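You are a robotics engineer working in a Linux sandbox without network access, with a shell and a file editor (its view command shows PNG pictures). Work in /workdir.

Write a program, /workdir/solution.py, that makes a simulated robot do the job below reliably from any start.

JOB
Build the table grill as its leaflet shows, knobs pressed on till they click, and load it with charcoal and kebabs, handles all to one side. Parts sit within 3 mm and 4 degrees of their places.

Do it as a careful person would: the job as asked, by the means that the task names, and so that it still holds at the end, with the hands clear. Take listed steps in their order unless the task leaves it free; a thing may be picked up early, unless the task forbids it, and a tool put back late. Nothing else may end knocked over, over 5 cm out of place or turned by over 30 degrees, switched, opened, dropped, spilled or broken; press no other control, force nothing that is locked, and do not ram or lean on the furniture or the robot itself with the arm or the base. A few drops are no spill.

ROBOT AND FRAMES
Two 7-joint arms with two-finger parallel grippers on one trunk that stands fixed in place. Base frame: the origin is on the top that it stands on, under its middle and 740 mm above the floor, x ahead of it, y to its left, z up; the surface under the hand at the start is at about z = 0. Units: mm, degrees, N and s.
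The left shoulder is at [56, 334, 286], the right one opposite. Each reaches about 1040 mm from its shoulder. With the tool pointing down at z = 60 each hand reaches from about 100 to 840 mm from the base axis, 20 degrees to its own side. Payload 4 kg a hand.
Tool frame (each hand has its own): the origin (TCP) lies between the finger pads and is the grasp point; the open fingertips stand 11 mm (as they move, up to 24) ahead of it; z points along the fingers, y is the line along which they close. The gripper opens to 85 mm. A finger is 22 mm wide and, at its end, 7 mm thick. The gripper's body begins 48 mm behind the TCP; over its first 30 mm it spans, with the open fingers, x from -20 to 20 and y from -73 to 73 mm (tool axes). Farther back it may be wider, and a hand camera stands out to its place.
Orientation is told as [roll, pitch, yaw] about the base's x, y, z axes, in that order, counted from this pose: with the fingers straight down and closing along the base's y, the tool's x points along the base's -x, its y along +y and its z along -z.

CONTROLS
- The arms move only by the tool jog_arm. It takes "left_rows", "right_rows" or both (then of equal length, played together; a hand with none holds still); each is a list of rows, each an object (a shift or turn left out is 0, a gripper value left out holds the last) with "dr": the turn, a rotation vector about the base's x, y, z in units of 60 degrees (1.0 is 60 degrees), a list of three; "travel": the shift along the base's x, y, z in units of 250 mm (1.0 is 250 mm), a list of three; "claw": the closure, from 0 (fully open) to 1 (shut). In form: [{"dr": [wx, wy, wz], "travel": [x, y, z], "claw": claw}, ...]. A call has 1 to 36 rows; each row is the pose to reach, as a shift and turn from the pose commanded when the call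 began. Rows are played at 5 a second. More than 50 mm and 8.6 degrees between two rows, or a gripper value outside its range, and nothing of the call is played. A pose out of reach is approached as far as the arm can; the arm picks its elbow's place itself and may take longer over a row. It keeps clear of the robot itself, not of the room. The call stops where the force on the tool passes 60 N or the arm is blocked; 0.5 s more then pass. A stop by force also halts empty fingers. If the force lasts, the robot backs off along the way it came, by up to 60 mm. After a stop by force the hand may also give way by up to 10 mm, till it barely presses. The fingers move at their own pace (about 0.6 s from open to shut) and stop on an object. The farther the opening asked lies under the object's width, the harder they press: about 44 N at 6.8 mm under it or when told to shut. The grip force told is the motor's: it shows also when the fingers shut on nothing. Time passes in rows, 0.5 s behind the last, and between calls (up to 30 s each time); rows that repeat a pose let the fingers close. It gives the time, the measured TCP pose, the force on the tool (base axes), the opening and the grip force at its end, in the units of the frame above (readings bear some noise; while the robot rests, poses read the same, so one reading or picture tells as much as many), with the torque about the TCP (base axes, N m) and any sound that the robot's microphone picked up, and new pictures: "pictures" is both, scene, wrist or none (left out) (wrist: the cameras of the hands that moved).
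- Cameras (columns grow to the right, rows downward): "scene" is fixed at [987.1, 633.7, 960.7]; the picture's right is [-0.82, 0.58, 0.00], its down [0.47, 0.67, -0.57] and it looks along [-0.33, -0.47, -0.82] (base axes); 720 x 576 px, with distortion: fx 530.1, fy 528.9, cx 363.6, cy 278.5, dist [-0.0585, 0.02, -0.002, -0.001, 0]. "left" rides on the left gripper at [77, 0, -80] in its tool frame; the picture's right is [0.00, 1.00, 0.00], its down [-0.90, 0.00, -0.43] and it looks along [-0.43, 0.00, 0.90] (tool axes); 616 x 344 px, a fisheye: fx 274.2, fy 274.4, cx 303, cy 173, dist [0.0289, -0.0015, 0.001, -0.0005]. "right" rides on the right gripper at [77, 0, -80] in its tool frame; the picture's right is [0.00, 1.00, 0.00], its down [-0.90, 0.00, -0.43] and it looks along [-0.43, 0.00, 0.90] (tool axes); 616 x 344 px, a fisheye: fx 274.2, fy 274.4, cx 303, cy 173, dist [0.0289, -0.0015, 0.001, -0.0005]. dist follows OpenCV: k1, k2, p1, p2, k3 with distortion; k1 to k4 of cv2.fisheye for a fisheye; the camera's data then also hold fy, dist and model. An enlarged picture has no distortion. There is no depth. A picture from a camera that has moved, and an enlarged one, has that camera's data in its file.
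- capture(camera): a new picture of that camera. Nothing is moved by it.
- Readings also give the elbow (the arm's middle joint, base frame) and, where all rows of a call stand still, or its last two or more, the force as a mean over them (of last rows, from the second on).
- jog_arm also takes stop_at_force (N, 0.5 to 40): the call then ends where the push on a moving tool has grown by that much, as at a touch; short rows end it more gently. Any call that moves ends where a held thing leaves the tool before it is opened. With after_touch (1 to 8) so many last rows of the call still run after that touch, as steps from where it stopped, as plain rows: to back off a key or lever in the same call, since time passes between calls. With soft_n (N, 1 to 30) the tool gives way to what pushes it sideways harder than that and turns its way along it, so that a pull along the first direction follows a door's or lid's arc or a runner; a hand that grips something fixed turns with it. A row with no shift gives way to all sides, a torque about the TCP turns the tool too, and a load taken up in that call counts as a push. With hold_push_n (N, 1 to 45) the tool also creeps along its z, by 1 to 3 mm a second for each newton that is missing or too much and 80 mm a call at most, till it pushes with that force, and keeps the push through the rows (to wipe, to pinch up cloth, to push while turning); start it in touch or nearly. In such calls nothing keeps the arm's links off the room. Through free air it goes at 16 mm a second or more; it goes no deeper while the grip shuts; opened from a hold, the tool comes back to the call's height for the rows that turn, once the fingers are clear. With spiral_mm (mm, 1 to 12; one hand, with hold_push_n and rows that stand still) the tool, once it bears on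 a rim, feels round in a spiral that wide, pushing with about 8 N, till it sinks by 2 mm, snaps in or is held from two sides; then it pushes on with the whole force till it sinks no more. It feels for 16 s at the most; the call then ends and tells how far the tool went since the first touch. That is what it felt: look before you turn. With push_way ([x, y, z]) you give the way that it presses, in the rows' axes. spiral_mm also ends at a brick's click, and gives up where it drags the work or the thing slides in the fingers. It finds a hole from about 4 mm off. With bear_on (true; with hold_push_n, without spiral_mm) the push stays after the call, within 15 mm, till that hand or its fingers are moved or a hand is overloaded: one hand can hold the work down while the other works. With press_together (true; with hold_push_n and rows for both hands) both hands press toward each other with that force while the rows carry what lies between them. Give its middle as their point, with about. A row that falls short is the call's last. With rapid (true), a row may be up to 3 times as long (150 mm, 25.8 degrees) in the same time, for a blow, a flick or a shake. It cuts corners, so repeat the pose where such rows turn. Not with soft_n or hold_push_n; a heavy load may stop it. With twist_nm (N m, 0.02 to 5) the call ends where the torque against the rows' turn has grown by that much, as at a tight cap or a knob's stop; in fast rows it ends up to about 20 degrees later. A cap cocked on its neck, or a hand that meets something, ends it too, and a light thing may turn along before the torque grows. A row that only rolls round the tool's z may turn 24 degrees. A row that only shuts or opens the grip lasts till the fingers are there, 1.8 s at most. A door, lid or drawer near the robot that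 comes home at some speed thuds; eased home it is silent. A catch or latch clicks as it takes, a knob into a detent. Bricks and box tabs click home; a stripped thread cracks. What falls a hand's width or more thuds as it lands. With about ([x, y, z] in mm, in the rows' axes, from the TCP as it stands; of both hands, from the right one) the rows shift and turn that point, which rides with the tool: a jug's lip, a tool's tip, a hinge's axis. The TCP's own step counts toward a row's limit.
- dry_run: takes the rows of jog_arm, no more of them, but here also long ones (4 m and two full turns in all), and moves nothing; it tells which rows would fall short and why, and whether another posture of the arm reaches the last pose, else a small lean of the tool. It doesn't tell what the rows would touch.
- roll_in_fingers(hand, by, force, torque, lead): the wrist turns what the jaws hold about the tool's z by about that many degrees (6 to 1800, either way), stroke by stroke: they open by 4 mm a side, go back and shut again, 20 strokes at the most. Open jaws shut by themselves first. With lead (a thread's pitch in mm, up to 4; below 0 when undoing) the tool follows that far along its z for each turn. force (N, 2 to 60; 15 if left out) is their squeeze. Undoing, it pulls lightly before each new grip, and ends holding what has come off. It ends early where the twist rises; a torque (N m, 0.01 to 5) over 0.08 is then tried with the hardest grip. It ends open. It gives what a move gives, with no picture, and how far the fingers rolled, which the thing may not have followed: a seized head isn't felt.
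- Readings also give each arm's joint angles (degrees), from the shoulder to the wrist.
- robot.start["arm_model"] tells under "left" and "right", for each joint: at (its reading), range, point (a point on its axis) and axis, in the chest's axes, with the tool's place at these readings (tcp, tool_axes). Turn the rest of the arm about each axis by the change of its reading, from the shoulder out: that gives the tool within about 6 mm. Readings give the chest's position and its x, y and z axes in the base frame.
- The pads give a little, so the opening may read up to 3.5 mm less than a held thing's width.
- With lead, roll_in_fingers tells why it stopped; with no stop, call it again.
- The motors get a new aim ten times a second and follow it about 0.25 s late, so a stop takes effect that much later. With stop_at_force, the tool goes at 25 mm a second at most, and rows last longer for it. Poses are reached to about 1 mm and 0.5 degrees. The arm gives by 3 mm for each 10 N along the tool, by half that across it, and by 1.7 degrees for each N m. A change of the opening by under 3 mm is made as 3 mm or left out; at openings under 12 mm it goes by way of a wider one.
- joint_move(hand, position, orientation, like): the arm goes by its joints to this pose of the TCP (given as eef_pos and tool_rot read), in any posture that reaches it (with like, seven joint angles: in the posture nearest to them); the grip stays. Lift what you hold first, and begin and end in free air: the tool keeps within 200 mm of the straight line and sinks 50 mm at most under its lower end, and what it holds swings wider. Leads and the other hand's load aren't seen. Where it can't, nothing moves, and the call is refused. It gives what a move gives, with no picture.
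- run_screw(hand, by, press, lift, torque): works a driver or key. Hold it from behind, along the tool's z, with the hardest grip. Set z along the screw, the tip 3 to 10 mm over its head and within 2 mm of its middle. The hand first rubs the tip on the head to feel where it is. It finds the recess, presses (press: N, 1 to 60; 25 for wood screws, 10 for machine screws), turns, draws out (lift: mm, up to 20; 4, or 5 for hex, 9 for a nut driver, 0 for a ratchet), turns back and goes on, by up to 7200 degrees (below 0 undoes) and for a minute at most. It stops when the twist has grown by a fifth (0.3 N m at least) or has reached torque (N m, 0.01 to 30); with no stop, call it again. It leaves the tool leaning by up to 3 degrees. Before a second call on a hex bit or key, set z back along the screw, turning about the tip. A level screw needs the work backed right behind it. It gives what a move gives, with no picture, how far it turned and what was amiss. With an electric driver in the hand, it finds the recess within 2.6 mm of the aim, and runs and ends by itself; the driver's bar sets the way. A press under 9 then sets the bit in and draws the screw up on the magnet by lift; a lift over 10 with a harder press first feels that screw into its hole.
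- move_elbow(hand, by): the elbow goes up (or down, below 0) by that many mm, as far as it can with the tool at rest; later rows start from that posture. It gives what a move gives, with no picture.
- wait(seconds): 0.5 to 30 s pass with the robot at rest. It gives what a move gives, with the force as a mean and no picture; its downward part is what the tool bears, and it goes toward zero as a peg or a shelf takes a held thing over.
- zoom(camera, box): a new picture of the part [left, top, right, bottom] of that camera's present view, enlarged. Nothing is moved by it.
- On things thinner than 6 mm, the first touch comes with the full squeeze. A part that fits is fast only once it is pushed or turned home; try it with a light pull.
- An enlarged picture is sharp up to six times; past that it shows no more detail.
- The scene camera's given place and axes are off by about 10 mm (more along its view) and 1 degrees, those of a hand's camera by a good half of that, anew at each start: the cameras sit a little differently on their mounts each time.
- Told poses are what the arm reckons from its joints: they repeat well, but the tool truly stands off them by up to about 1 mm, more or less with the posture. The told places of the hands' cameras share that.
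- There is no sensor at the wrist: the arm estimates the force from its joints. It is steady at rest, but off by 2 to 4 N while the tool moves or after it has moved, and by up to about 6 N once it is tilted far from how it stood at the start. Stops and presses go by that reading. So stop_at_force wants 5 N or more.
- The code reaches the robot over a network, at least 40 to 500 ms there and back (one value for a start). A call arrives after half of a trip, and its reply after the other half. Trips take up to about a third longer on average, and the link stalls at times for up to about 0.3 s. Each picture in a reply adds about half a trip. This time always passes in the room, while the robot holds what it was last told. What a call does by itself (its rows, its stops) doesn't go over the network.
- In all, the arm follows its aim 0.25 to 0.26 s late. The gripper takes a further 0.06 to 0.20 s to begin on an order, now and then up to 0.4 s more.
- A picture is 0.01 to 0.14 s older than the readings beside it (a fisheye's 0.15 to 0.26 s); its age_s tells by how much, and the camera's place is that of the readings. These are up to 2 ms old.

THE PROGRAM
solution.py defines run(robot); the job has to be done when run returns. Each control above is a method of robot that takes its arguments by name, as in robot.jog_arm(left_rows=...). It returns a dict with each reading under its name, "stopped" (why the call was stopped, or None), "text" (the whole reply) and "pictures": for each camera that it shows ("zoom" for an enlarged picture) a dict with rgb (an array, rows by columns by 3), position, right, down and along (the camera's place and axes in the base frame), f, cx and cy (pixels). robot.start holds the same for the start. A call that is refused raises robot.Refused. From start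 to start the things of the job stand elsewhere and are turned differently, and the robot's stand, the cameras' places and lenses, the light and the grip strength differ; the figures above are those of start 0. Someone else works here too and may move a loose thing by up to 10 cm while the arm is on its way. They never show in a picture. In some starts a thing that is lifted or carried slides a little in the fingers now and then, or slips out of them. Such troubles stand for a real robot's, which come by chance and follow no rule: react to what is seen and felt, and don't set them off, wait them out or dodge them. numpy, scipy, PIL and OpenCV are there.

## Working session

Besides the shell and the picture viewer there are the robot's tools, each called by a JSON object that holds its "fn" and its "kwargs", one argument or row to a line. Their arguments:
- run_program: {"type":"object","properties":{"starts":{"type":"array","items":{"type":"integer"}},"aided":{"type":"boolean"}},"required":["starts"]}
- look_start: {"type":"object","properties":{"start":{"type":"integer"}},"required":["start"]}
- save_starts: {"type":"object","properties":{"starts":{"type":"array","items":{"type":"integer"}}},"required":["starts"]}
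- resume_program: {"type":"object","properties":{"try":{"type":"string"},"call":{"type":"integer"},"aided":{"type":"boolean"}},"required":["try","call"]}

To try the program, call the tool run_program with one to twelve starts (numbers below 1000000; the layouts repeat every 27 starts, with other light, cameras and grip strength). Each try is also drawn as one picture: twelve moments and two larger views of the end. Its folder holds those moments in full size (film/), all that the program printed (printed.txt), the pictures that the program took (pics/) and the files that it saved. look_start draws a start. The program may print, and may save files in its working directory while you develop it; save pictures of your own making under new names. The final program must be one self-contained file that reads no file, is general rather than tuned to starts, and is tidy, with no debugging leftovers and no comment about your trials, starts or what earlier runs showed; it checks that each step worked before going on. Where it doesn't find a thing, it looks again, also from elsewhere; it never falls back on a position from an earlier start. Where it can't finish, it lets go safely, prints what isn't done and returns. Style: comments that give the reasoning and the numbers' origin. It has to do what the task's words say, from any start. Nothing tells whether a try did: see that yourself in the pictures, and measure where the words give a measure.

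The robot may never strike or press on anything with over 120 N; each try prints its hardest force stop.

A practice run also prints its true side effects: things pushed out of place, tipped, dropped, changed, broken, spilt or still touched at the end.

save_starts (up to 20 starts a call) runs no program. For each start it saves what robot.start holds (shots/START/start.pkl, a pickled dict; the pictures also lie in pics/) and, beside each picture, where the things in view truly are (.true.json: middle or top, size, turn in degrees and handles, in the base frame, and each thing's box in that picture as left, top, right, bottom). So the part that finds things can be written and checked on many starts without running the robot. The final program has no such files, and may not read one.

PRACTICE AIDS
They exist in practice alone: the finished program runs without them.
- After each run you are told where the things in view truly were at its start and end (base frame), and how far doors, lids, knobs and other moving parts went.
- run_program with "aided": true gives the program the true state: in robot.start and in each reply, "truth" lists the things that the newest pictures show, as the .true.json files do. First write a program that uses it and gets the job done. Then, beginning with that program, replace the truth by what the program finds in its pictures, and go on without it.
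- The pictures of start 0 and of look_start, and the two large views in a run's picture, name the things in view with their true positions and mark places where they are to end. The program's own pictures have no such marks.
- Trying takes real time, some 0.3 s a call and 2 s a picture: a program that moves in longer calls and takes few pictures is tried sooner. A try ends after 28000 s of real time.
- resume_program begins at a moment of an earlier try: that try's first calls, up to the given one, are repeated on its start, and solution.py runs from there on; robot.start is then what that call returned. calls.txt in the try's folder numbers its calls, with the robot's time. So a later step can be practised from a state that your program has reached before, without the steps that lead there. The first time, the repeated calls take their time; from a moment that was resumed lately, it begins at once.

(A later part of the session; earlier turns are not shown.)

```bash
cd /workdir && cat src/i_plan.py src/d_hand.py
```

```text
# ----------------------------------------------------------------------------
# Planning: which hand takes which part, by which grip, to which seat.
# ----------------------------------------------------------------------------
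# The leaflet's steps in their order, with each part's seat in the frame's axes.
# The grate stands in the pan, the briquettes lie across the grate, and a
# skewer lies in a notch of each long wall.
SEATS = {
    "pan": [pose(z=PLATE_TOP)],
    "grate": [pose(z=31.5)],
    "long wall": [pose(0, s * PIN_Y, PLATE_TOP) for s in (-1, 1)],
    "short wall": [pose(s * PIN_X, 0, PLATE_TOP, 90) for s in (-1, 1)],
    "knob": [pose(a * PIN_X, b * PIN_Y, POST_TOP) for a in (-1, 1) for b in (-1, 1)],
    "briquette": [pose(u, 0, 42, 90) for u in (-84, -42, 0, 42, 84)],
    "kebab": [pose(u, 0, PLATE_TOP + WALL_HEIGHT - NOTCH_DEPTH - 11.2, 90) for u in NOTCHES],
}
HOVER = 60.0  # above a grip: the fingers are clear of the part, and the camera sees it


def turns(kind):
    """The turns about the vertical after which a part is the same."""
    return [pose(yaw=a) for a in range(0, 360, {"knob": 30, "kebab": 360}.get(kind, 180))]


def clear_of_grill(kind, seat):
    """How far above its seat a part is clear of the pins, or of the knobs on them."""
    return PIN_TOP + (20 if kind in ("briquette", "kebab") else 12) - seat[2, 3]


class Grip:
    """The tool's pose in a part's frame. The pads close on the spot (x, y), between the
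    heights low and top, leaning about their closing line so that they still lie flat."""

    def __init__(self, spot, yaw, lean, low, top, width, opening, parting, doubt=0.0):
        self.width, self.opening, self.parting = width, opening, parting
        self.cost = doubt + (lean / 30) ** 2
        axes, a = pose(yaw=yaw) @ DOWN @ turn(y=lean), np.radians(abs(lean))
        # The pads' corners are rounded by 4.9 mm; the lower one comes to the height low.
        height = low + (tips_ahead(width) - 4.9) * np.cos(a) + (PAD_HALF - 4.9) * np.sin(a) + 4.9
        middle = (low + top) / 2
        self.tool = shifted(axes, np.array([*spot, middle]) - (height - middle) / np.cos(a) * axes[:3, 2])

    def suits(self, shape):
        """Whether the open gripper and its camera stay off the part itself."""
        points = apply(self.tool, np.r_[gripper(self.opening).points, CAMERA_HOUSING.points])
        return shape.distance(points, 10).min() > 1


def grips(spot, yaws, *sizes, **doubt):
    return [Grip(spot, yaw, lean, *sizes, **doubt) for yaw in yaws for lean in range(-36, 37, 6)]


def rim_grips(half_width, *sizes):
    """A tray is held by the middle of its long rim, or off the middle if that is crowded."""
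    return [grip for x in (0, -60, 60) for grip in grips((x, half_width), (0, 180), *sizes, doubt=abs(x) / 20)]


# Low, top, the part's width, the opening to take it and the opening to let it go.
GRIPS = {
    "pan": rim_grips(47.2, 6, 20, 1.6, 22, 14),
    "grate": rim_grips(46.5, 12, 26, 3, 22, 15),
    "long wall": grips((0, 0), (0,), 68, 90, 3, 22, 15),
    "short wall": grips((0, 0), (0,), 68, 90, 3, 22, 15),
    "knob": grips((0, 0), (0,), 3, 18, 25, 42, 37),
    "briquette": grips((0, 0), (90,), 13, 28, 54, 72, 59),  # the walls leave room for 59 only
    "kebab": grips((100, 0), (0, 180), 3, 18, 14, 32, 22) + grips((110, 0), (0, 180), 3, 18, 14, 32, 22, doubt=1.0),
}
# Across, a briquette is held by two edges only, which serves to bring it nearer.
SPARE_GRIPS = {"briquette": grips((0, 0), (0,), 4, 24, 33, 50, 45, doubt=1.0)}


class Option:
    """One end of a move: a part or a seat, the symmetric turn it is taken in, and its cost."""

    def __init__(self, cost, item, turned):
        self.cost, self.item, self.turned = cost, item, turned


class Move:
    def __init__(self, hand, grip, pick, place):
        self.hand, self.grip, self.pick, self.place = hand, grip, pick, place
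        idle = apart(hand.pose, PARKED[hand.side])[0] < 20
        self.cost = grip.cost + pick.cost + place.cost + 0.4 * idle


def cheapest(options):
    return min((o for o in options if o and o.cost < np.inf), key=lambda o: o.cost, default=None)


class Planner:
    """Options are tabled by way of holding, that is by (hand, grip)."""

    def __init__(self, bench, kind):
        self.bench, self.kind = bench, kind
        self.ways = list(itertools.product(bench.hands, GRIPS[kind]))

    @staticmethod
    def cost(room, T, gap, rise):
        """How hard a tool pose is, with a straight rise from it; infinite if it can't be had."""
        strain, clearance = max(room.hand.strain(T), room.hand.strain(raised(T, rise))), np.inf
        for z in (0, 15, 35, 60):
            if strain > 1 or (clearance := min(clearance, room.clearance(raised(T, z), gap))) < 0.5:
                return np.inf
        return 2 * strain ** 2 + 4 / (clearance + 1)

    def picks(self, ways, parts, *gone):
        rooms = {(hand, part): self.bench.room(hand, part, *gone) for hand in self.bench.hands for part in parts}
        return {(hand, grip): cheapest(
            Option(self.cost(rooms[hand, part], part.pose @ turned @ grip.tool, grip.opening, HOVER), part, turned)
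            for part in parts for turned in turns(self.kind)) for hand, grip in ways if grip.suits(SHAPES[self.kind])}

    def places(self, ways, base, seat, rise, *gone):
        rooms = {hand: self.bench.room(hand, *gone) for hand in self.bench.hands}
        return {(hand, grip): cheapest(
            Option(self.cost(rooms[hand], base @ seat @ turned @ grip.tool, grip.parting, rise), seat, turned)
            for turned in turns(self.kind)) for hand, grip in ways}

    def on_frame(self, ways, seat, parts):
        return self.places(ways, self.bench.frame.pose, seat, clear_of_grill(self.kind, seat), *parts)

    @staticmethod
    def join(picks, places):
        return cheapest(Move(*way, picks[way], place) for way, place in places.items() if place and picks.get(way))

    def direct(self, parts, seats):
        """For each seat the cheapest move of one of the parts there, or None."""
        picks = self.picks(self.ways, parts)
        return [self.join(picks, self.on_frame([w for w in picks if picks[w]], seat, parts)) for seat in seats]

    def by_way_of_table(self, parts, seat):
        """A move to a spot that another part has left, from which a part can go on to a seat."""
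        picks = self.picks(self.ways + list(itertools.product(self.bench.hands, SPARE_GRIPS.get(self.kind, []))), parts)
        onward, moves = self.on_frame(self.ways, seat, parts), []
        for spot, yaw in itertools.product(self.bench.vacated, range(0, 180, 30)):
            there = Part(self.kind, pose(*spot, 0, yaw))
            if self.bench.room(self.bench.hands[0]).solids.distance(apply(there.pose, there.shape.points)).min() > 8:
                first = self.join(picks, self.places([w for w in picks if picks[w]], np.eye(4), there.pose, HOVER))
                second = first and self.join(self.picks([w for w in onward if onward[w]], [there]), onward)
                if second:
                    first.cost += second.cost
                    moves.append(first)
        return cheapest(moves)


# ----------------------------------------------------------------------------
# An arm with its gripper.
# ----------------------------------------------------------------------------
def lean_and_yaw(T):
    """Split a tool's orientation into a turn about the vertical and a lean after it."""
    axis = np.cross(-UP, T[:3, 2])
    lean = unit(axis) * np.degrees(np.arctan2(np.linalg.norm(axis), -T[2, 2]))
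    return lean, yaw_of(turn(*-lean) @ T @ DOWN)


def tool_at(point, yaw, lean=(0, 0, 0)):
    return shifted(turn(*lean) @ pose(yaw=yaw) @ DOWN, point)


def raised(T, by):
    return shifted(T, by * UP)


ROW_SHIFT, ROW_TURN = 47.0, 8.2  # a little under what one row may do


def straight(start, end, step=ROW_SHIFT):
    """Poses along a straight line, with the shortest turn."""
    shift, spin = end[:3, 3] - start[:3, 3], rotation_vector(end @ inverse(start))
    count = int(1 + max(np.linalg.norm(shift) / step, np.linalg.norm(spin) / ROW_TURN))
    return [from_axes(turn(*spin * k)[:3, :3] @ start[:3, :3], start[:3, 3] + shift * k)
            for k in np.linspace(0, 1, count + 1)[1:]]


class Joints:
    """The arm's seven joints. Between rows it takes the least joint motion that does the
    step, so where its elbow will go can be told in advance."""

    def __init__(self, model, chest):
        self.zero, self.points = np.radians(model["at"]), chest + model["point"]
        self.axes = unit(np.array(model["axis"]))
        self.tool = from_axes(model["tool_axes"], chest + model["tcp"])

    def forward(self, angles):
        """The tool's pose, the Jacobian (in metres and radians) and the elbow."""
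        T, points, axes = np.eye(4), [], []
        for point, axis, angle in zip(self.points, self.axes, angles - self.zero):
            points.append(apply(T, point))
            axes.append(T[:3, :3] @ axis)
            R = cv2.Rodrigues(axis * angle)[0]
            T = T @ from_axes(R, point - R @ point)
        T = T @ self.tool
        return T, np.c_[np.cross(axes, T[:3, 3] - points) / 1000, axes].T, points[3]

    def step(self, angles, goal):
        for _ in range(3):
            T, jacobian, _ = self.forward(angles)
            miss = np.r_[(goal - T)[:3, 3] / 1000, np.radians(rotation_vector(goal @ inverse(T)))]
            angles = angles + jacobian.T @ np.linalg.solve(jacobian @ jacobian.T + 1e-5 * np.eye(6), miss)
        return angles

    def elbows(self, angles, poses):
        return [self.forward(angles := self.step(angles, T))[2] for T in poses]

    def swung(self, angles, by):
        """The angles with the elbow swung by that many mm to the left, and the tool at rest."""
        T, _, start = self.forward(angles)
        for _ in range(60):
            _, jacobian, elbow = self.forward(angles)
            if np.linalg.norm(elbow - start) >= abs(by):
                break
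            idle = 0.05 * np.linalg.svd(jacobian)[2][-1]
            leftward = np.cross(UP, T[:3, 3] - self.points[1])
            angles = self.step(angles + idle * np.sign(by * (self.forward(angles + idle)[2] - elbow) @ leftward), T)
        return angles


class Hand:
    UPPER_ARM, FOREARM, WRIST_TO_TCP = 420.8, 314.3, 309.5  # from the arm model's joints
    SPAN = 718.0  # shoulder to wrist; the elbow is then still 25 degrees from straight
    BEND = 108.0  # the wrist's joint ends at 117
    LINK_RADIUS = 52.0

    def __init__(self, robot, side):
        self.robot, self.side, self.camera = robot, side, Camera(robot, side)
        model, chest = robot.start["arm_model"][side], np.array(robot.start["chest position"])
        self.shoulder = chest + [*model["point"][0][:2], model["point"][1][2]]
        self.roll_sense = -np.sign(np.dot(model["axis"][6], np.array(model["tool_axes"])[:, 2]))
        self.joints, self.bias = Joints(model, chest), np.zeros(3)
        self.load, self.hold = None, np.eye(4)  # the part in the fingers, and its pose in the tool
        self.read(robot.start)
        self.refine(self.camera.lens)
        self.aim = self.pose  # the commanded pose, from which rows count

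    def read(self, reply):
        def value(name):
            return np.array(reply[f"{self.side}_{name}"], float)

        axes = Rotation.from_euler("xyz", value("tool_rot"), degrees=True).as_matrix()
        self.pose = from_axes(axes, value("eef_pos") + self.bias) @ DOWN
        self.gap, self.force, self.elbow = float(value("finger_gap")), value("force"), value("elbow")
        self.angles = np.radians(value("joint angles"))
        self.roll = 180 + self.roll_sense * value("joint angles")[6]
        if self.load:
            self.load.pose = self.pose @ self.hold

    def refine(self, picture):
        """The camera's told place has finer digits than the tool's, so it refines that."""
        exact = picture.told @ inverse(MOUNT)
        self.bias += exact[:3, 3] - self.pose[:3, 3]
        self.pose = exact

    # --- posture ---
    def wrist(self, T):
        return T[:3, 3] - self.WRIST_TO_TCP * T[:3, 2]

    def span(self, T):
        return np.linalg.norm(self.wrist(T) - self.shoulder)

    def bearing(self, point):
        return np.degrees(np.arctan2(*(point - self.shoulder)[1::-1]))

    def posture(self, T):
        """The elbow, the wrist's bend and its roll for a tool pose, with the elbow up.

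        The roll runs from 0 to 360; the last joint's stops lie at its ends, where
        the hand's camera faces the shoulder."""
        wrist, span = self.wrist(T), self.span(T)
        line = unit(wrist - self.shoulder)
        along = min((self.UPPER_ARM ** 2 - self.FOREARM ** 2 + span ** 2) / (2 * span), self.UPPER_ARM)
        elbow = self.shoulder + along * line + np.sqrt(self.UPPER_ARM ** 2 - along ** 2) * unit(UP - line[2] * line)
        back = unit(elbow - wrist) @ T[:3, :3]
        return elbow, np.degrees(np.arccos(-back[2])), np.degrees(np.arctan2(back[1], back[0])) % 360

    def strain(self, T):
        """0 for an easy pose, 1 at the edge of the arm's range, more beyond it."""
        _, bend, roll = self.posture(T)
        return max(0.0, 1 + (self.span(T) - self.SPAN) / 50, 1 + (bend - self.BEND) / 15,
                   1 + (abs(roll - 180) - 158) / 35)

    def links(self, T, elbow=None):
        """The axes of upper arm, forearm and wrist."""
        elbow = self.posture(T)[0] if elbow is None else elbow
        joints = [self.shoulder, elbow, self.wrist(T), apply(T, (0, 0, -190))]
        return list(zip(joints, joints[1:]))

    def solids(self, T=None):
        """The arm as it stands, or as it would with its tool at T."""
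        T, elbow = (self.pose, self.elbow) if T is None else (T, None)
        ball = self.LINK_RADIUS * lathe([(0.5, -1), (1.1, 0), (0.5, 1)], sides=8)
        links = Solids.of(np.r_[a + ball, b + ball] for a, b in self.links(T, elbow))
        return links + gripper(round(self.gap)).at(T)

    def sweep(self, start, end):
        """Poses from start to end, turning the way round that keeps the last joint off
        its stops, and drawn in toward the shoulder where the arm would be too short."""
        (lean_a, yaw_a), (lean_b, yaw_b) = lean_and_yaw(start), lean_and_yaw(end)
        roll_a, roll_b = self.posture(start)[2], self.posture(end)[2]
        if abs(roll_a - 180) > 160:  # this near the stops, only the joint tells which it is at
            roll_a = self.roll + wrap(roll_a - self.roll)
        about = roll_b - roll_a + self.bearing(self.wrist(end)) - self.bearing(self.wrist(start))
        yaw_b = yaw_a + about + wrap(yaw_b - yaw_a - about)
        count = int(1 + max(1.15 * apart(start, end)[0] / ROW_SHIFT,
                            np.hypot(yaw_b - yaw_a, np.linalg.norm(lean_b - lean_a)) / ROW_TURN))
        a, b = np.r_[start[:3, 3], yaw_a, lean_a], np.r_[end[:3, 3], yaw_b, lean_b]
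        return [self.drawn_in(tool_at(v[:3], v[3], v[4:])) for v in np.linspace(a, b, count + 1)[1:]]

    def drawn_in(self, T):
        out = self.wrist(T) - self.shoulder
        excess = np.linalg.norm(out[:2]) - np.sqrt(max((self.SPAN + 4) ** 2 - out[2] ** 2, 0))
        return shifted(T, -max(excess, 0) * unit(out * [1, 1, 0]))

    # --- motion ---
    def play(self, poses, gap=None, **options):
        """Go through the poses, with the fingers set to a gap. False if a call was stopped."""
        path = [self.aim]
        for T in poses:
            path += straight(path[-1], T)
        self.heard = ""
        for first in range(1, len(path), 36):
            part = path[first:first + 36]
            rows = [{"travel": ((T[:3, 3] - self.aim[:3, 3]) / 250).tolist(),
                     "dr": (rotation_vector(T @ inverse(self.aim)) / 60).tolist()} for T in part]
            if gap is not None:
                for row in rows:
                    row["claw"] = float(np.clip(1 - gap / FULL_GAP, 0, 1))
            reply = self.robot.jog_arm(**{self.side + "_rows": rows}, **options)
            self.read(reply)
            self.heard += str(reply.get("heard", ""))
            self.stopped = reply["stopped"] or ("out of reach" in reply["text"] and "out of reach")
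            if self.stopped:
                self.aim = self.pose  # a stop leaves the command where the tool is
                return False
            self.aim = part[-1]
        return True

    def travel(self, poses, gap=None):
        """Go through free air. The tool lands within about 0.5 mm of the command, so a
        part of what is left over is taken for a drift of the command's reckoning."""
        done = self.play([*poses, poses[-1]], gap)
        distance, angle = apart(self.pose, self.aim)
        share = 1.0 if distance > 2.5 or angle > 1.5 else 0.3
        self.aim = self.aim @ twist(share * difference(self.aim, self.pose))
        return done

    def set_gap(self, gap):
        self.play([self.aim] * 2, gap)

    def elbow_fault(self, angles, poses):
        """How badly the elbow would stray on a path: far from its highest place, for which
        clearances are planned, or out past the right shoulder, where the room's wall is."""
        return max(max(np.linalg.norm(elbow - self.posture(T)[0]) - 130, 5 * (-335 - elbow[1]), 0)
                   for elbow, T in zip(self.joints.elbows(angles, poses), poses))

    def swing_elbow(self, poses):
        """Swing the elbow, with the tool at rest in free air, to where it suits a path best."""
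        options = [self.joints.swung(self.angles, by) for by in (0, 40, -40, 80, -80, 120, -120, 170, -170)]
        best = min(options, key=lambda angles: self.elbow_fault(angles, poses[1:]))
        if best is not options[0]:
            orientation = Rotation.from_matrix((self.pose @ DOWN)[:3, :3]).as_euler("xyz", degrees=True)
            try:
                self.read(self.robot.joint_move(hand=self.side, position=(self.pose[:3, 3] - self.bias).tolist(),
                                                orientation=orientation.tolist(), like=np.degrees(best).tolist()))
                self.aim = self.pose
            except self.robot.Refused:
                self.read(self.robot.move_elbow(hand=self.side, by=100.0))
```

```bash
cd /workdir && cat src/a_geometry.py src/b_vision.py
```

```text
import functools
import itertools

import cv2
import numpy as np
from scipy.spatial import ConvexHull
from scipy.spatial.transform import Rotation

# ----------------------------------------------------------------------------
# Poses are 4 x 4 matrices; lengths are in mm and angles in degrees.
# ----------------------------------------------------------------------------
UP = np.array([0.0, 0.0, 1.0])


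def pose(x=0.0, y=0.0, z=0.0, yaw=0.0):
    c, s = np.cos(np.radians(yaw)), np.sin(np.radians(yaw))
    return np.array([[c, -s, 0, x], [s, c, 0, y], [0, 0, 1, z], [0, 0, 0, 1.0]])


def from_axes(axes, origin=(0, 0, 0)):
    T = np.eye(4)
    T[:3, :3], T[:3, 3] = axes, origin
    return T


def twist(v):
    """The pose of a shift v[:3] and a rotation vector v[3:]."""
    return from_axes(cv2.Rodrigues(np.radians(np.array(v[3:6], float)))[0], v[:3])


def turn(x=0.0, y=0.0, z=0.0):
    return twist([0, 0, 0, x, y, z])


def inverse(T):
    return from_axes(T[:3, :3].T, -T[:3, :3].T @ T[:3, 3])


def apply(T, points):
    return np.asarray(points, float) @ T[:3, :3].T + T[:3, 3]


def shifted(T, by):
    return pose(*by) @ T


def rotation_vector(R):
    return Rotation.from_matrix(R[:3, :3]).as_rotvec(degrees=True)


def yaw_of(T):
    return np.degrees(np.arctan2(T[1, 0], T[0, 0]))


def tilt_of(T):
    return np.degrees(np.arccos(np.clip(abs(T[2, 2]), 0, 1)))


def wrap(angle, period=360.0):
    return (angle + period / 2) % period - period / 2


def unit(v):
    return v / np.maximum(np.linalg.norm(v, axis=-1, keepdims=True), 1e-9)


def difference(A, B):
    """The twist, in A's own axes, that leads from pose A to pose B."""
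    D = inverse(A) @ B
    return np.r_[D[:3, 3], rotation_vector(D)]


def apart(A, B):
    """Distance and angle between two poses."""
    return np.linalg.norm(A[:3, 3] - B[:3, 3]), np.linalg.norm(rotation_vector(A @ inverse(B)))


# ----------------------------------------------------------------------------
# Shapes are unions of convex solids, each given by its corner points.
# ----------------------------------------------------------------------------
def box(xs, ys, zs):
    return np.array(list(itertools.product(xs, ys, zs)), float)


def lathe(profile, centre=(0, 0), sides=24):
    """A solid of revolution about z, from (radius, z) pairs."""
    a = np.linspace(0, 2 * np.pi, sides, endpoint=False)
    return np.array([(centre[0] + r * np.cos(t), centre[1] + r * np.sin(t), z)
                     for r, z in profile for t in a])


def bounding_box(corners):
    return box(*zip(corners.min(0), corners.max(0)))


class Solids:
    """Convex solids for line-of-sight and clearance tests. Each is a stack of
    half-spaces, with a ball round it that spares most points the full test."""

    def __init__(self, parts=()):
        self.parts = list(parts)

    @staticmethod
    def of(solids):
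        parts = []
        for corners in solids:
            middle = (corners.min(0) + corners.max(0)) / 2
            planes = np.unique(ConvexHull(corners).equations.round(6), axis=0)
            parts.append((planes, middle, np.linalg.norm(corners - middle, axis=1).max()))
        return Solids(parts)

    def at(self, T):
        back = inverse(T)
        return Solids((planes @ back, apply(T, middle), radius) for planes, middle, radius in self.parts)

    def __add__(self, other):
        return Solids(self.parts + other.parts)

    def hide(self, points, eye):
        """Which points have a solid between them and the eye."""
        hidden = np.zeros(len(points), bool)
        lengths, rays = np.linalg.norm(eye - points, axis=1), unit(eye - points)
        for planes, middle, radius in self.parts:
            away = eye - middle
            near = np.flatnonzero((rays @ away) ** 2 > away @ away - radius ** 2)
            if len(near):
                height = points[near] @ planes[:, :3].T + planes[:, 3] + 0.02
                slope = rays[near] @ planes[:, :3].T
                t = -height / np.where(np.abs(slope) < 1e-9, 1e-9, slope)
                enter = np.where(slope < -1e-9, t, -np.inf).max(1)
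                leave = np.where(slope >= -1e-9, t, np.inf).min(1)
                # A ray begins 0.3 mm off its point, so that a face doesn't hide its own edge.
                hidden[near] |= np.maximum(enter, 0.3) < np.minimum(leave, lengths[near])
        return hidden

    def distance(self, points, most=60.0):
        """A lower bound of each point's distance from the solids; negative inside."""
        best = np.full(len(points), most)
        low, high = points.min(0), points.max(0)
        for planes, middle, radius in self.parts:
            if np.linalg.norm(middle - np.clip(middle, low, high)) < radius + most:
                best = np.minimum(best, (planes[:, :3] @ points.T + planes[:, 3:]).max(0))
        return best


class Shape(Solids):
    """Solids with sample points along their edges, as a camera would see them."""

    def __init__(self, solids, step=4.0, keep=None):
        super().__init__(Solids.of(solids).parts)
        self.corners = np.vstack(solids)
        boxes = [bounding_box(s) if len(s) > 8 else s for s in solids]  # for quick tests of clearance
        self.bulk, self.bulk_corners = Solids.of(boxes), np.vstack(boxes)
        rows = []
        for i, corners in enumerate(solids):
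            edges = np.array(list(self._edge_samples(ConvexHull(corners), step)))
            others = Solids(self.parts[:i] + self.parts[i + 1:])
            rows.append(edges[others.distance(edges[:, 0]) > 0.05])  # seams don't show
        rows = np.vstack(rows)
        if keep is not None:
            rows = rows[keep(rows[:, 0], rows[:, 1])]
        self.points, self.tangents, self.face_a, self.face_b = rows.transpose(1, 0, 2)
        # Facets of a round surface meet at under 20 degrees and show only in outline.
        self.creased = np.sum(self.face_a * self.face_b, 1) < np.cos(np.radians(20))

    @staticmethod
    def _edge_samples(hull, step):
        for a, neighbours in enumerate(hull.neighbors):
            for k, b in enumerate(neighbours):
                na, nb = hull.equations[a, :3], hull.equations[b, :3]
                if a < b and na @ nb < 0.9999:
                    p, q = hull.points[np.delete(hull.simplices[a], k)]
                    n = max(1, int(np.linalg.norm(q - p) / step))
                    for t in (np.arange(n) + 0.5) / n:
                        yield p + t * (q - p), unit(q - p), na, nb

    def edges_from(self, eye):
        """Indices of the edge samples in view of the eye, and which of them are outline."""
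        rays = eye - self.points
        a, b = np.sum(rays * self.face_a, 1) > 0, np.sum(rays * self.face_b, 1) > 0
        seen = np.flatnonzero((a != b) | (a & b & self.creased))
        seen = seen[~self.hide(self.points[seen], eye)]
        return seen, (a != b)[seen]


# ----------------------------------------------------------------------------
# Pictures, and the fit of a shape's edges to them.
# ----------------------------------------------------------------------------
class Picture:
    """A picture, the camera that took it, and the robot's solids at that moment.

    A camera's frame has x to the right, y down and z along the view."""

    def __init__(self, data, camera, robot=Solids()):
        self.smooth = cv2.GaussianBlur(np.asarray(data["rgb"], np.float32), (0, 0), 0.8)
        self.size = np.array(self.smooth.shape[1::-1])
        self.focal = np.array([data["f"], data.get("fy", data["f"])])
        self.centre = np.array([data["cx"], data["cy"]])
        self.model, self.dist = data.get("model"), data.get("dist")
        self.told = from_axes(np.c_[data["right"], data["down"], data["along"]], data["position"])
        self.camera, self.robot = camera, robot

    @property
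    def pose(self):
        return self.told @ self.camera.correction

    def pixels(self, local):
        """Pixels of points given in the camera's frame (OpenCV's lens models)."""
        xy = local[..., :2] / np.maximum(local[..., 2:], 1e-3)
        r2 = np.maximum(np.sum(xy * xy, -1, keepdims=True), 1e-12)
        k = self.dist
        if self.model == "fisheye":
            t = np.arctan(np.sqrt(r2))
            xy = xy * t * np.polyval([*k[::-1], 1], t * t) / np.sqrt(r2)
        elif self.model == "radial":
            r2 = np.minimum(r2, 4)
            xy = (xy * np.polyval([k[4], k[1], k[0], 1], r2) + r2 * [k[3], k[2]]
                  + 2 * xy * (xy @ [k[3], k[2]])[..., None])
        return self.centre + self.focal * xy

    def project(self, points):
        return self.pixels(apply(inverse(self.pose), points))

    def holds(self, pixels, margin=0):
        return np.all((pixels >= margin) & (pixels <= self.size - 1 - margin), -1)

    def sample(self, pixels, image=None):
        pixels = pixels.astype(np.float32)
        return cv2.remap(self.smooth if image is None else image, pixels[..., 0], pixels[..., 1],
                         cv2.INTER_LINEAR, borderMode=cv2.BORDER_REPLICATE)

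    def edge_strength(self, pixels, normals, reach):
        """Colour change across each edge sample, from -reach to reach pixels.

        It is taken relative to the brightness there, so that it is alike in dim
        and bright light and on black parts."""
        across = np.arange(-reach - 1, reach + 2)[None, :, None] * normals[:, None]
        along = normals[:, None, ::-1] * [1, -1]
        strip = sum(self.sample(pixels[:, None] + across + s * along) for s in (-2, 0, 2)) / 3
        change = np.sqrt(np.mean((strip[:, 2:] - strip[:, :-2]) ** 2, -1))
        return change / (np.maximum(strip[:, 2:], strip[:, :-2]).mean(-1) + 40)


class Sight:
    """One shape in one picture. place(x) is its pose in the camera's frame for the
    unknowns x; screens are solids in that frame which may hide it."""

    FAINT, CLEAR = 0.03, 0.14  # edge strengths: the picture's grain, and a sure edge

    def __init__(self, picture, shape, place, screens=Solids()):
        self.picture, self.shape, self.place, self.screens = picture, shape, place, screens

    def measure(self, x, sigma, most_reach):
        """Look across the edges as placed by x, as far as the spread sigma of x asks for."""
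        picture, T = self.picture, self.place(x)
        seen, outline = self.shape.edges_from(inverse(T)[:3, 3])
        points = self.shape.points[seen]
        local = apply(T, points)
        pixels = picture.pixels(local)
        ahead = picture.pixels(apply(T, points + self.shape.tangents[seen])) - pixels
        # An edge seen end-on has no direction in the picture.
        foreshortening = np.linalg.norm(ahead, axis=1) * np.abs(local[:, 2]) / picture.focal[0]
        ok = picture.holds(pixels, 4) & (local[:, 2] > 20) & (foreshortening > 0.15)
        ok &= ~self.screens.hide(local, np.zeros(3))
        self.index, self.outline, self.pixels = seen[ok], outline[ok], pixels[ok]
        if not ok.any():
            return False
        points, self.normals = points[ok], unit(ahead[ok])[:, ::-1] * [1, -1]
        # The shapes are good to about 0.5 mm, and an edge is found to about a pixel.
        self.tolerance = np.hypot(1.3, 0.5 * picture.focal[0] / local[ok, 2:])
        self.slopes = np.zeros((len(points), len(x)))
        for k in np.flatnonzero(sigma):
            moved = self.place(x + 0.01 * np.eye(len(x))[k])
            if not np.array_equal(moved, T):
                step = picture.pixels(apply(moved, points)) - self.pixels
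                self.slopes[:, k] = np.sum(step * self.normals, 1) / 0.01
        self.spread = np.percentile(np.linalg.norm(self.slopes * sigma, axis=1), 80)
        self.reach = int(np.clip(2.5 * self.spread, 5, most_reach))
        s = picture.edge_strength(self.pixels, self.normals, self.reach + 1)
        left, mid, right = s[:, :-2], s[:, 1:-1], s[:, 2:]
        # Peaks of the strength, placed between pixels by a parabola. A faint peak
        # beside a strong one is mostly the ringing of the camera's sharpening.
        beside = cv2.dilate(s, np.ones((1, 9), np.uint8))[:, 1:-1]
        peak = (mid >= left) & (mid > right) & (mid > 0.25 * beside)
        self.peaks = peak * np.clip((mid - self.FAINT) / (self.CLEAR - self.FAINT), 0, 1) ** 0.5
        self.offsets = np.arange(-self.reach, self.reach + 1) + np.clip(
            0.5 * (right - left) / np.maximum(2 * mid - left - right, 1e-6), -0.5, 0.5)
        return True

    def score(self, steps, width):
        """How many samples would lie on a peak, for each of many steps of the unknowns."""
        o = np.arange(-self.reach, self.reach + 1)
        near = np.exp(-0.5 * ((o[:, None] - o[None]) / width) ** 2).astype(np.float32)
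        table = np.minimum(self.peaks.astype(np.float32) @ near, 1)
        table = np.pad(table - table.mean(1, keepdims=True), ((0, 0), (1, 1)))
        column = np.clip(np.rint(steps @ self.slopes.T) + self.reach + 1, 0, table.shape[1] - 1)
        return table[np.arange(len(table)), column.astype(int)].sum(1)

    def match(self, step, width):
        """Each sample's offset to the peaks near it after a step, and the weight of that."""
        miss = self.offsets - (self.slopes @ step)[:, None]
        near = self.peaks * np.exp(-0.5 * (miss / width) ** 2)
        total = near.sum(1)
        return (near * miss).sum(1) / (total + 1e-9), np.minimum(total, 1)


class Unknowns:
    """Pose corrections that are fitted together. Each is a twist with a prior spread."""

    def __init__(self):
        self.sigma = []

    def add(self, shift, angle):
        part = slice(len(self.sigma), len(self.sigma) + 6)
        self.sigma += [*np.broadcast_to(shift, 3), *np.broadcast_to(angle, 3)]
        return lambda x: twist(x[part])


class Fit:
    """The unknowns x, each with a prior spread sigma about 0, that lay the sights' edges
    on the pictures. A random search over the prior comes first, so that a parallel edge
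    near by doesn't trap the least squares that follow."""

    def __init__(self, sights, sigma, tries=1500, most_reach=60):
        self.sigma = sigma = np.array(sigma, float)
        self.x, self.support, self.count = np.zeros(len(sigma)), 0.0, 0
        self.covariance = np.diag(sigma ** 2)
        rng = np.random.default_rng(0)
        self.sights = [s for s in sights if s.measure(self.x, sigma, most_reach)]
        if not self.sights:
            return
        widths = [np.clip(s.spread / 5, 1.5, 8) for s in self.sights]
        steps = rng.normal(size=(tries, len(sigma))) * sigma * rng.uniform(0.2, 1.2, (tries, 1))
        steps[0] = 0
        scores = sum(s.score(steps, w) for s, w in zip(self.sights, widths))
        results = [self._settle(steps[k], widths) for k in np.argsort(-scores)[:6]]
        self.x = max(results, key=lambda r: r[1])[0]
        for width in (2.0, 1.2):
            self.sights = [s for s in sights if s.measure(self.x, sigma, 6)]
            if not self.sights:
                return
            step, _, self.covariance = self._settle(0 * self.x, [width] * len(self.sights))
            self.x = self.x + step
        for sight in self.sights:
            sight.hits = sight.match(step, sight.tolerance)[1] > 0.25
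        self.count = sum(s.outline.sum() for s in self.sights)
        self.support = self.support_of(self.sights)

    def support_of(self, sights):
        """The share of these sights' outline samples that lie on an edge."""
        hits = [s.hits[s.outline] for s in sights if s in self.sights]
        return sum(h.sum() for h in hits) / max(sum(map(len, hits)), 1)

    def _settle(self, step, widths):
        free = self.sigma > 0
        prior = np.diag(self.sigma[free] ** -2.0)
        step = step.copy()
        for shrink in (1.5, 1, 1, 0.7, 0.5, 0.35, 0.25, 0.25):
            H, g, score = prior.copy(), -prior @ (self.x + step)[free], 0.0
            for sight, width in zip(self.sights, widths):
                width = max(1.0, width * shrink)
                miss, weight = sight.match(step, width)
                J = sight.slopes[:, free]
                # Neighbouring samples err alike, so each counts as good to 2 widths only.
                H += J.T @ (J * weight[:, None]) / (2 * width) ** 2
                g += J.T @ (weight * miss) / (2 * width) ** 2
                score += weight.sum()
            step[free] += np.linalg.solve(H, g)
        covariance = np.zeros((len(step), len(step)))
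        covariance[np.ix_(free, free)] = np.linalg.inv(H)
        return step, score, covariance


class Camera:
    """One of the robot's cameras, with the correction of its told pose."""

    def __init__(self, robot, name):
        self.robot, self.name, self.correction = robot, name, np.eye(4)
        self.lens = Picture(robot.start["pictures"][name], self)

    def take(self, told, points=None):
        """The whole view, or an enlargement of the points if they are in it."""
        if points is not None:
            local = apply(inverse(told @ self.correction), points)
            pixels = self.lens.pixels(local)
            low = np.clip(pixels.min(0) - 8, 0, self.lens.size)
            high = np.clip(pixels.max(0) + 8, 0, self.lens.size)
            if (high - low).min() > 8:
                reply = self.robot.zoom(camera=self.name, box=[*map(float, low), *map(float, high)])
                return Picture(reply["pictures"]["zoom"], self)
        return Picture(self.robot.capture(camera=self.name)["pictures"][self.name], self)
```

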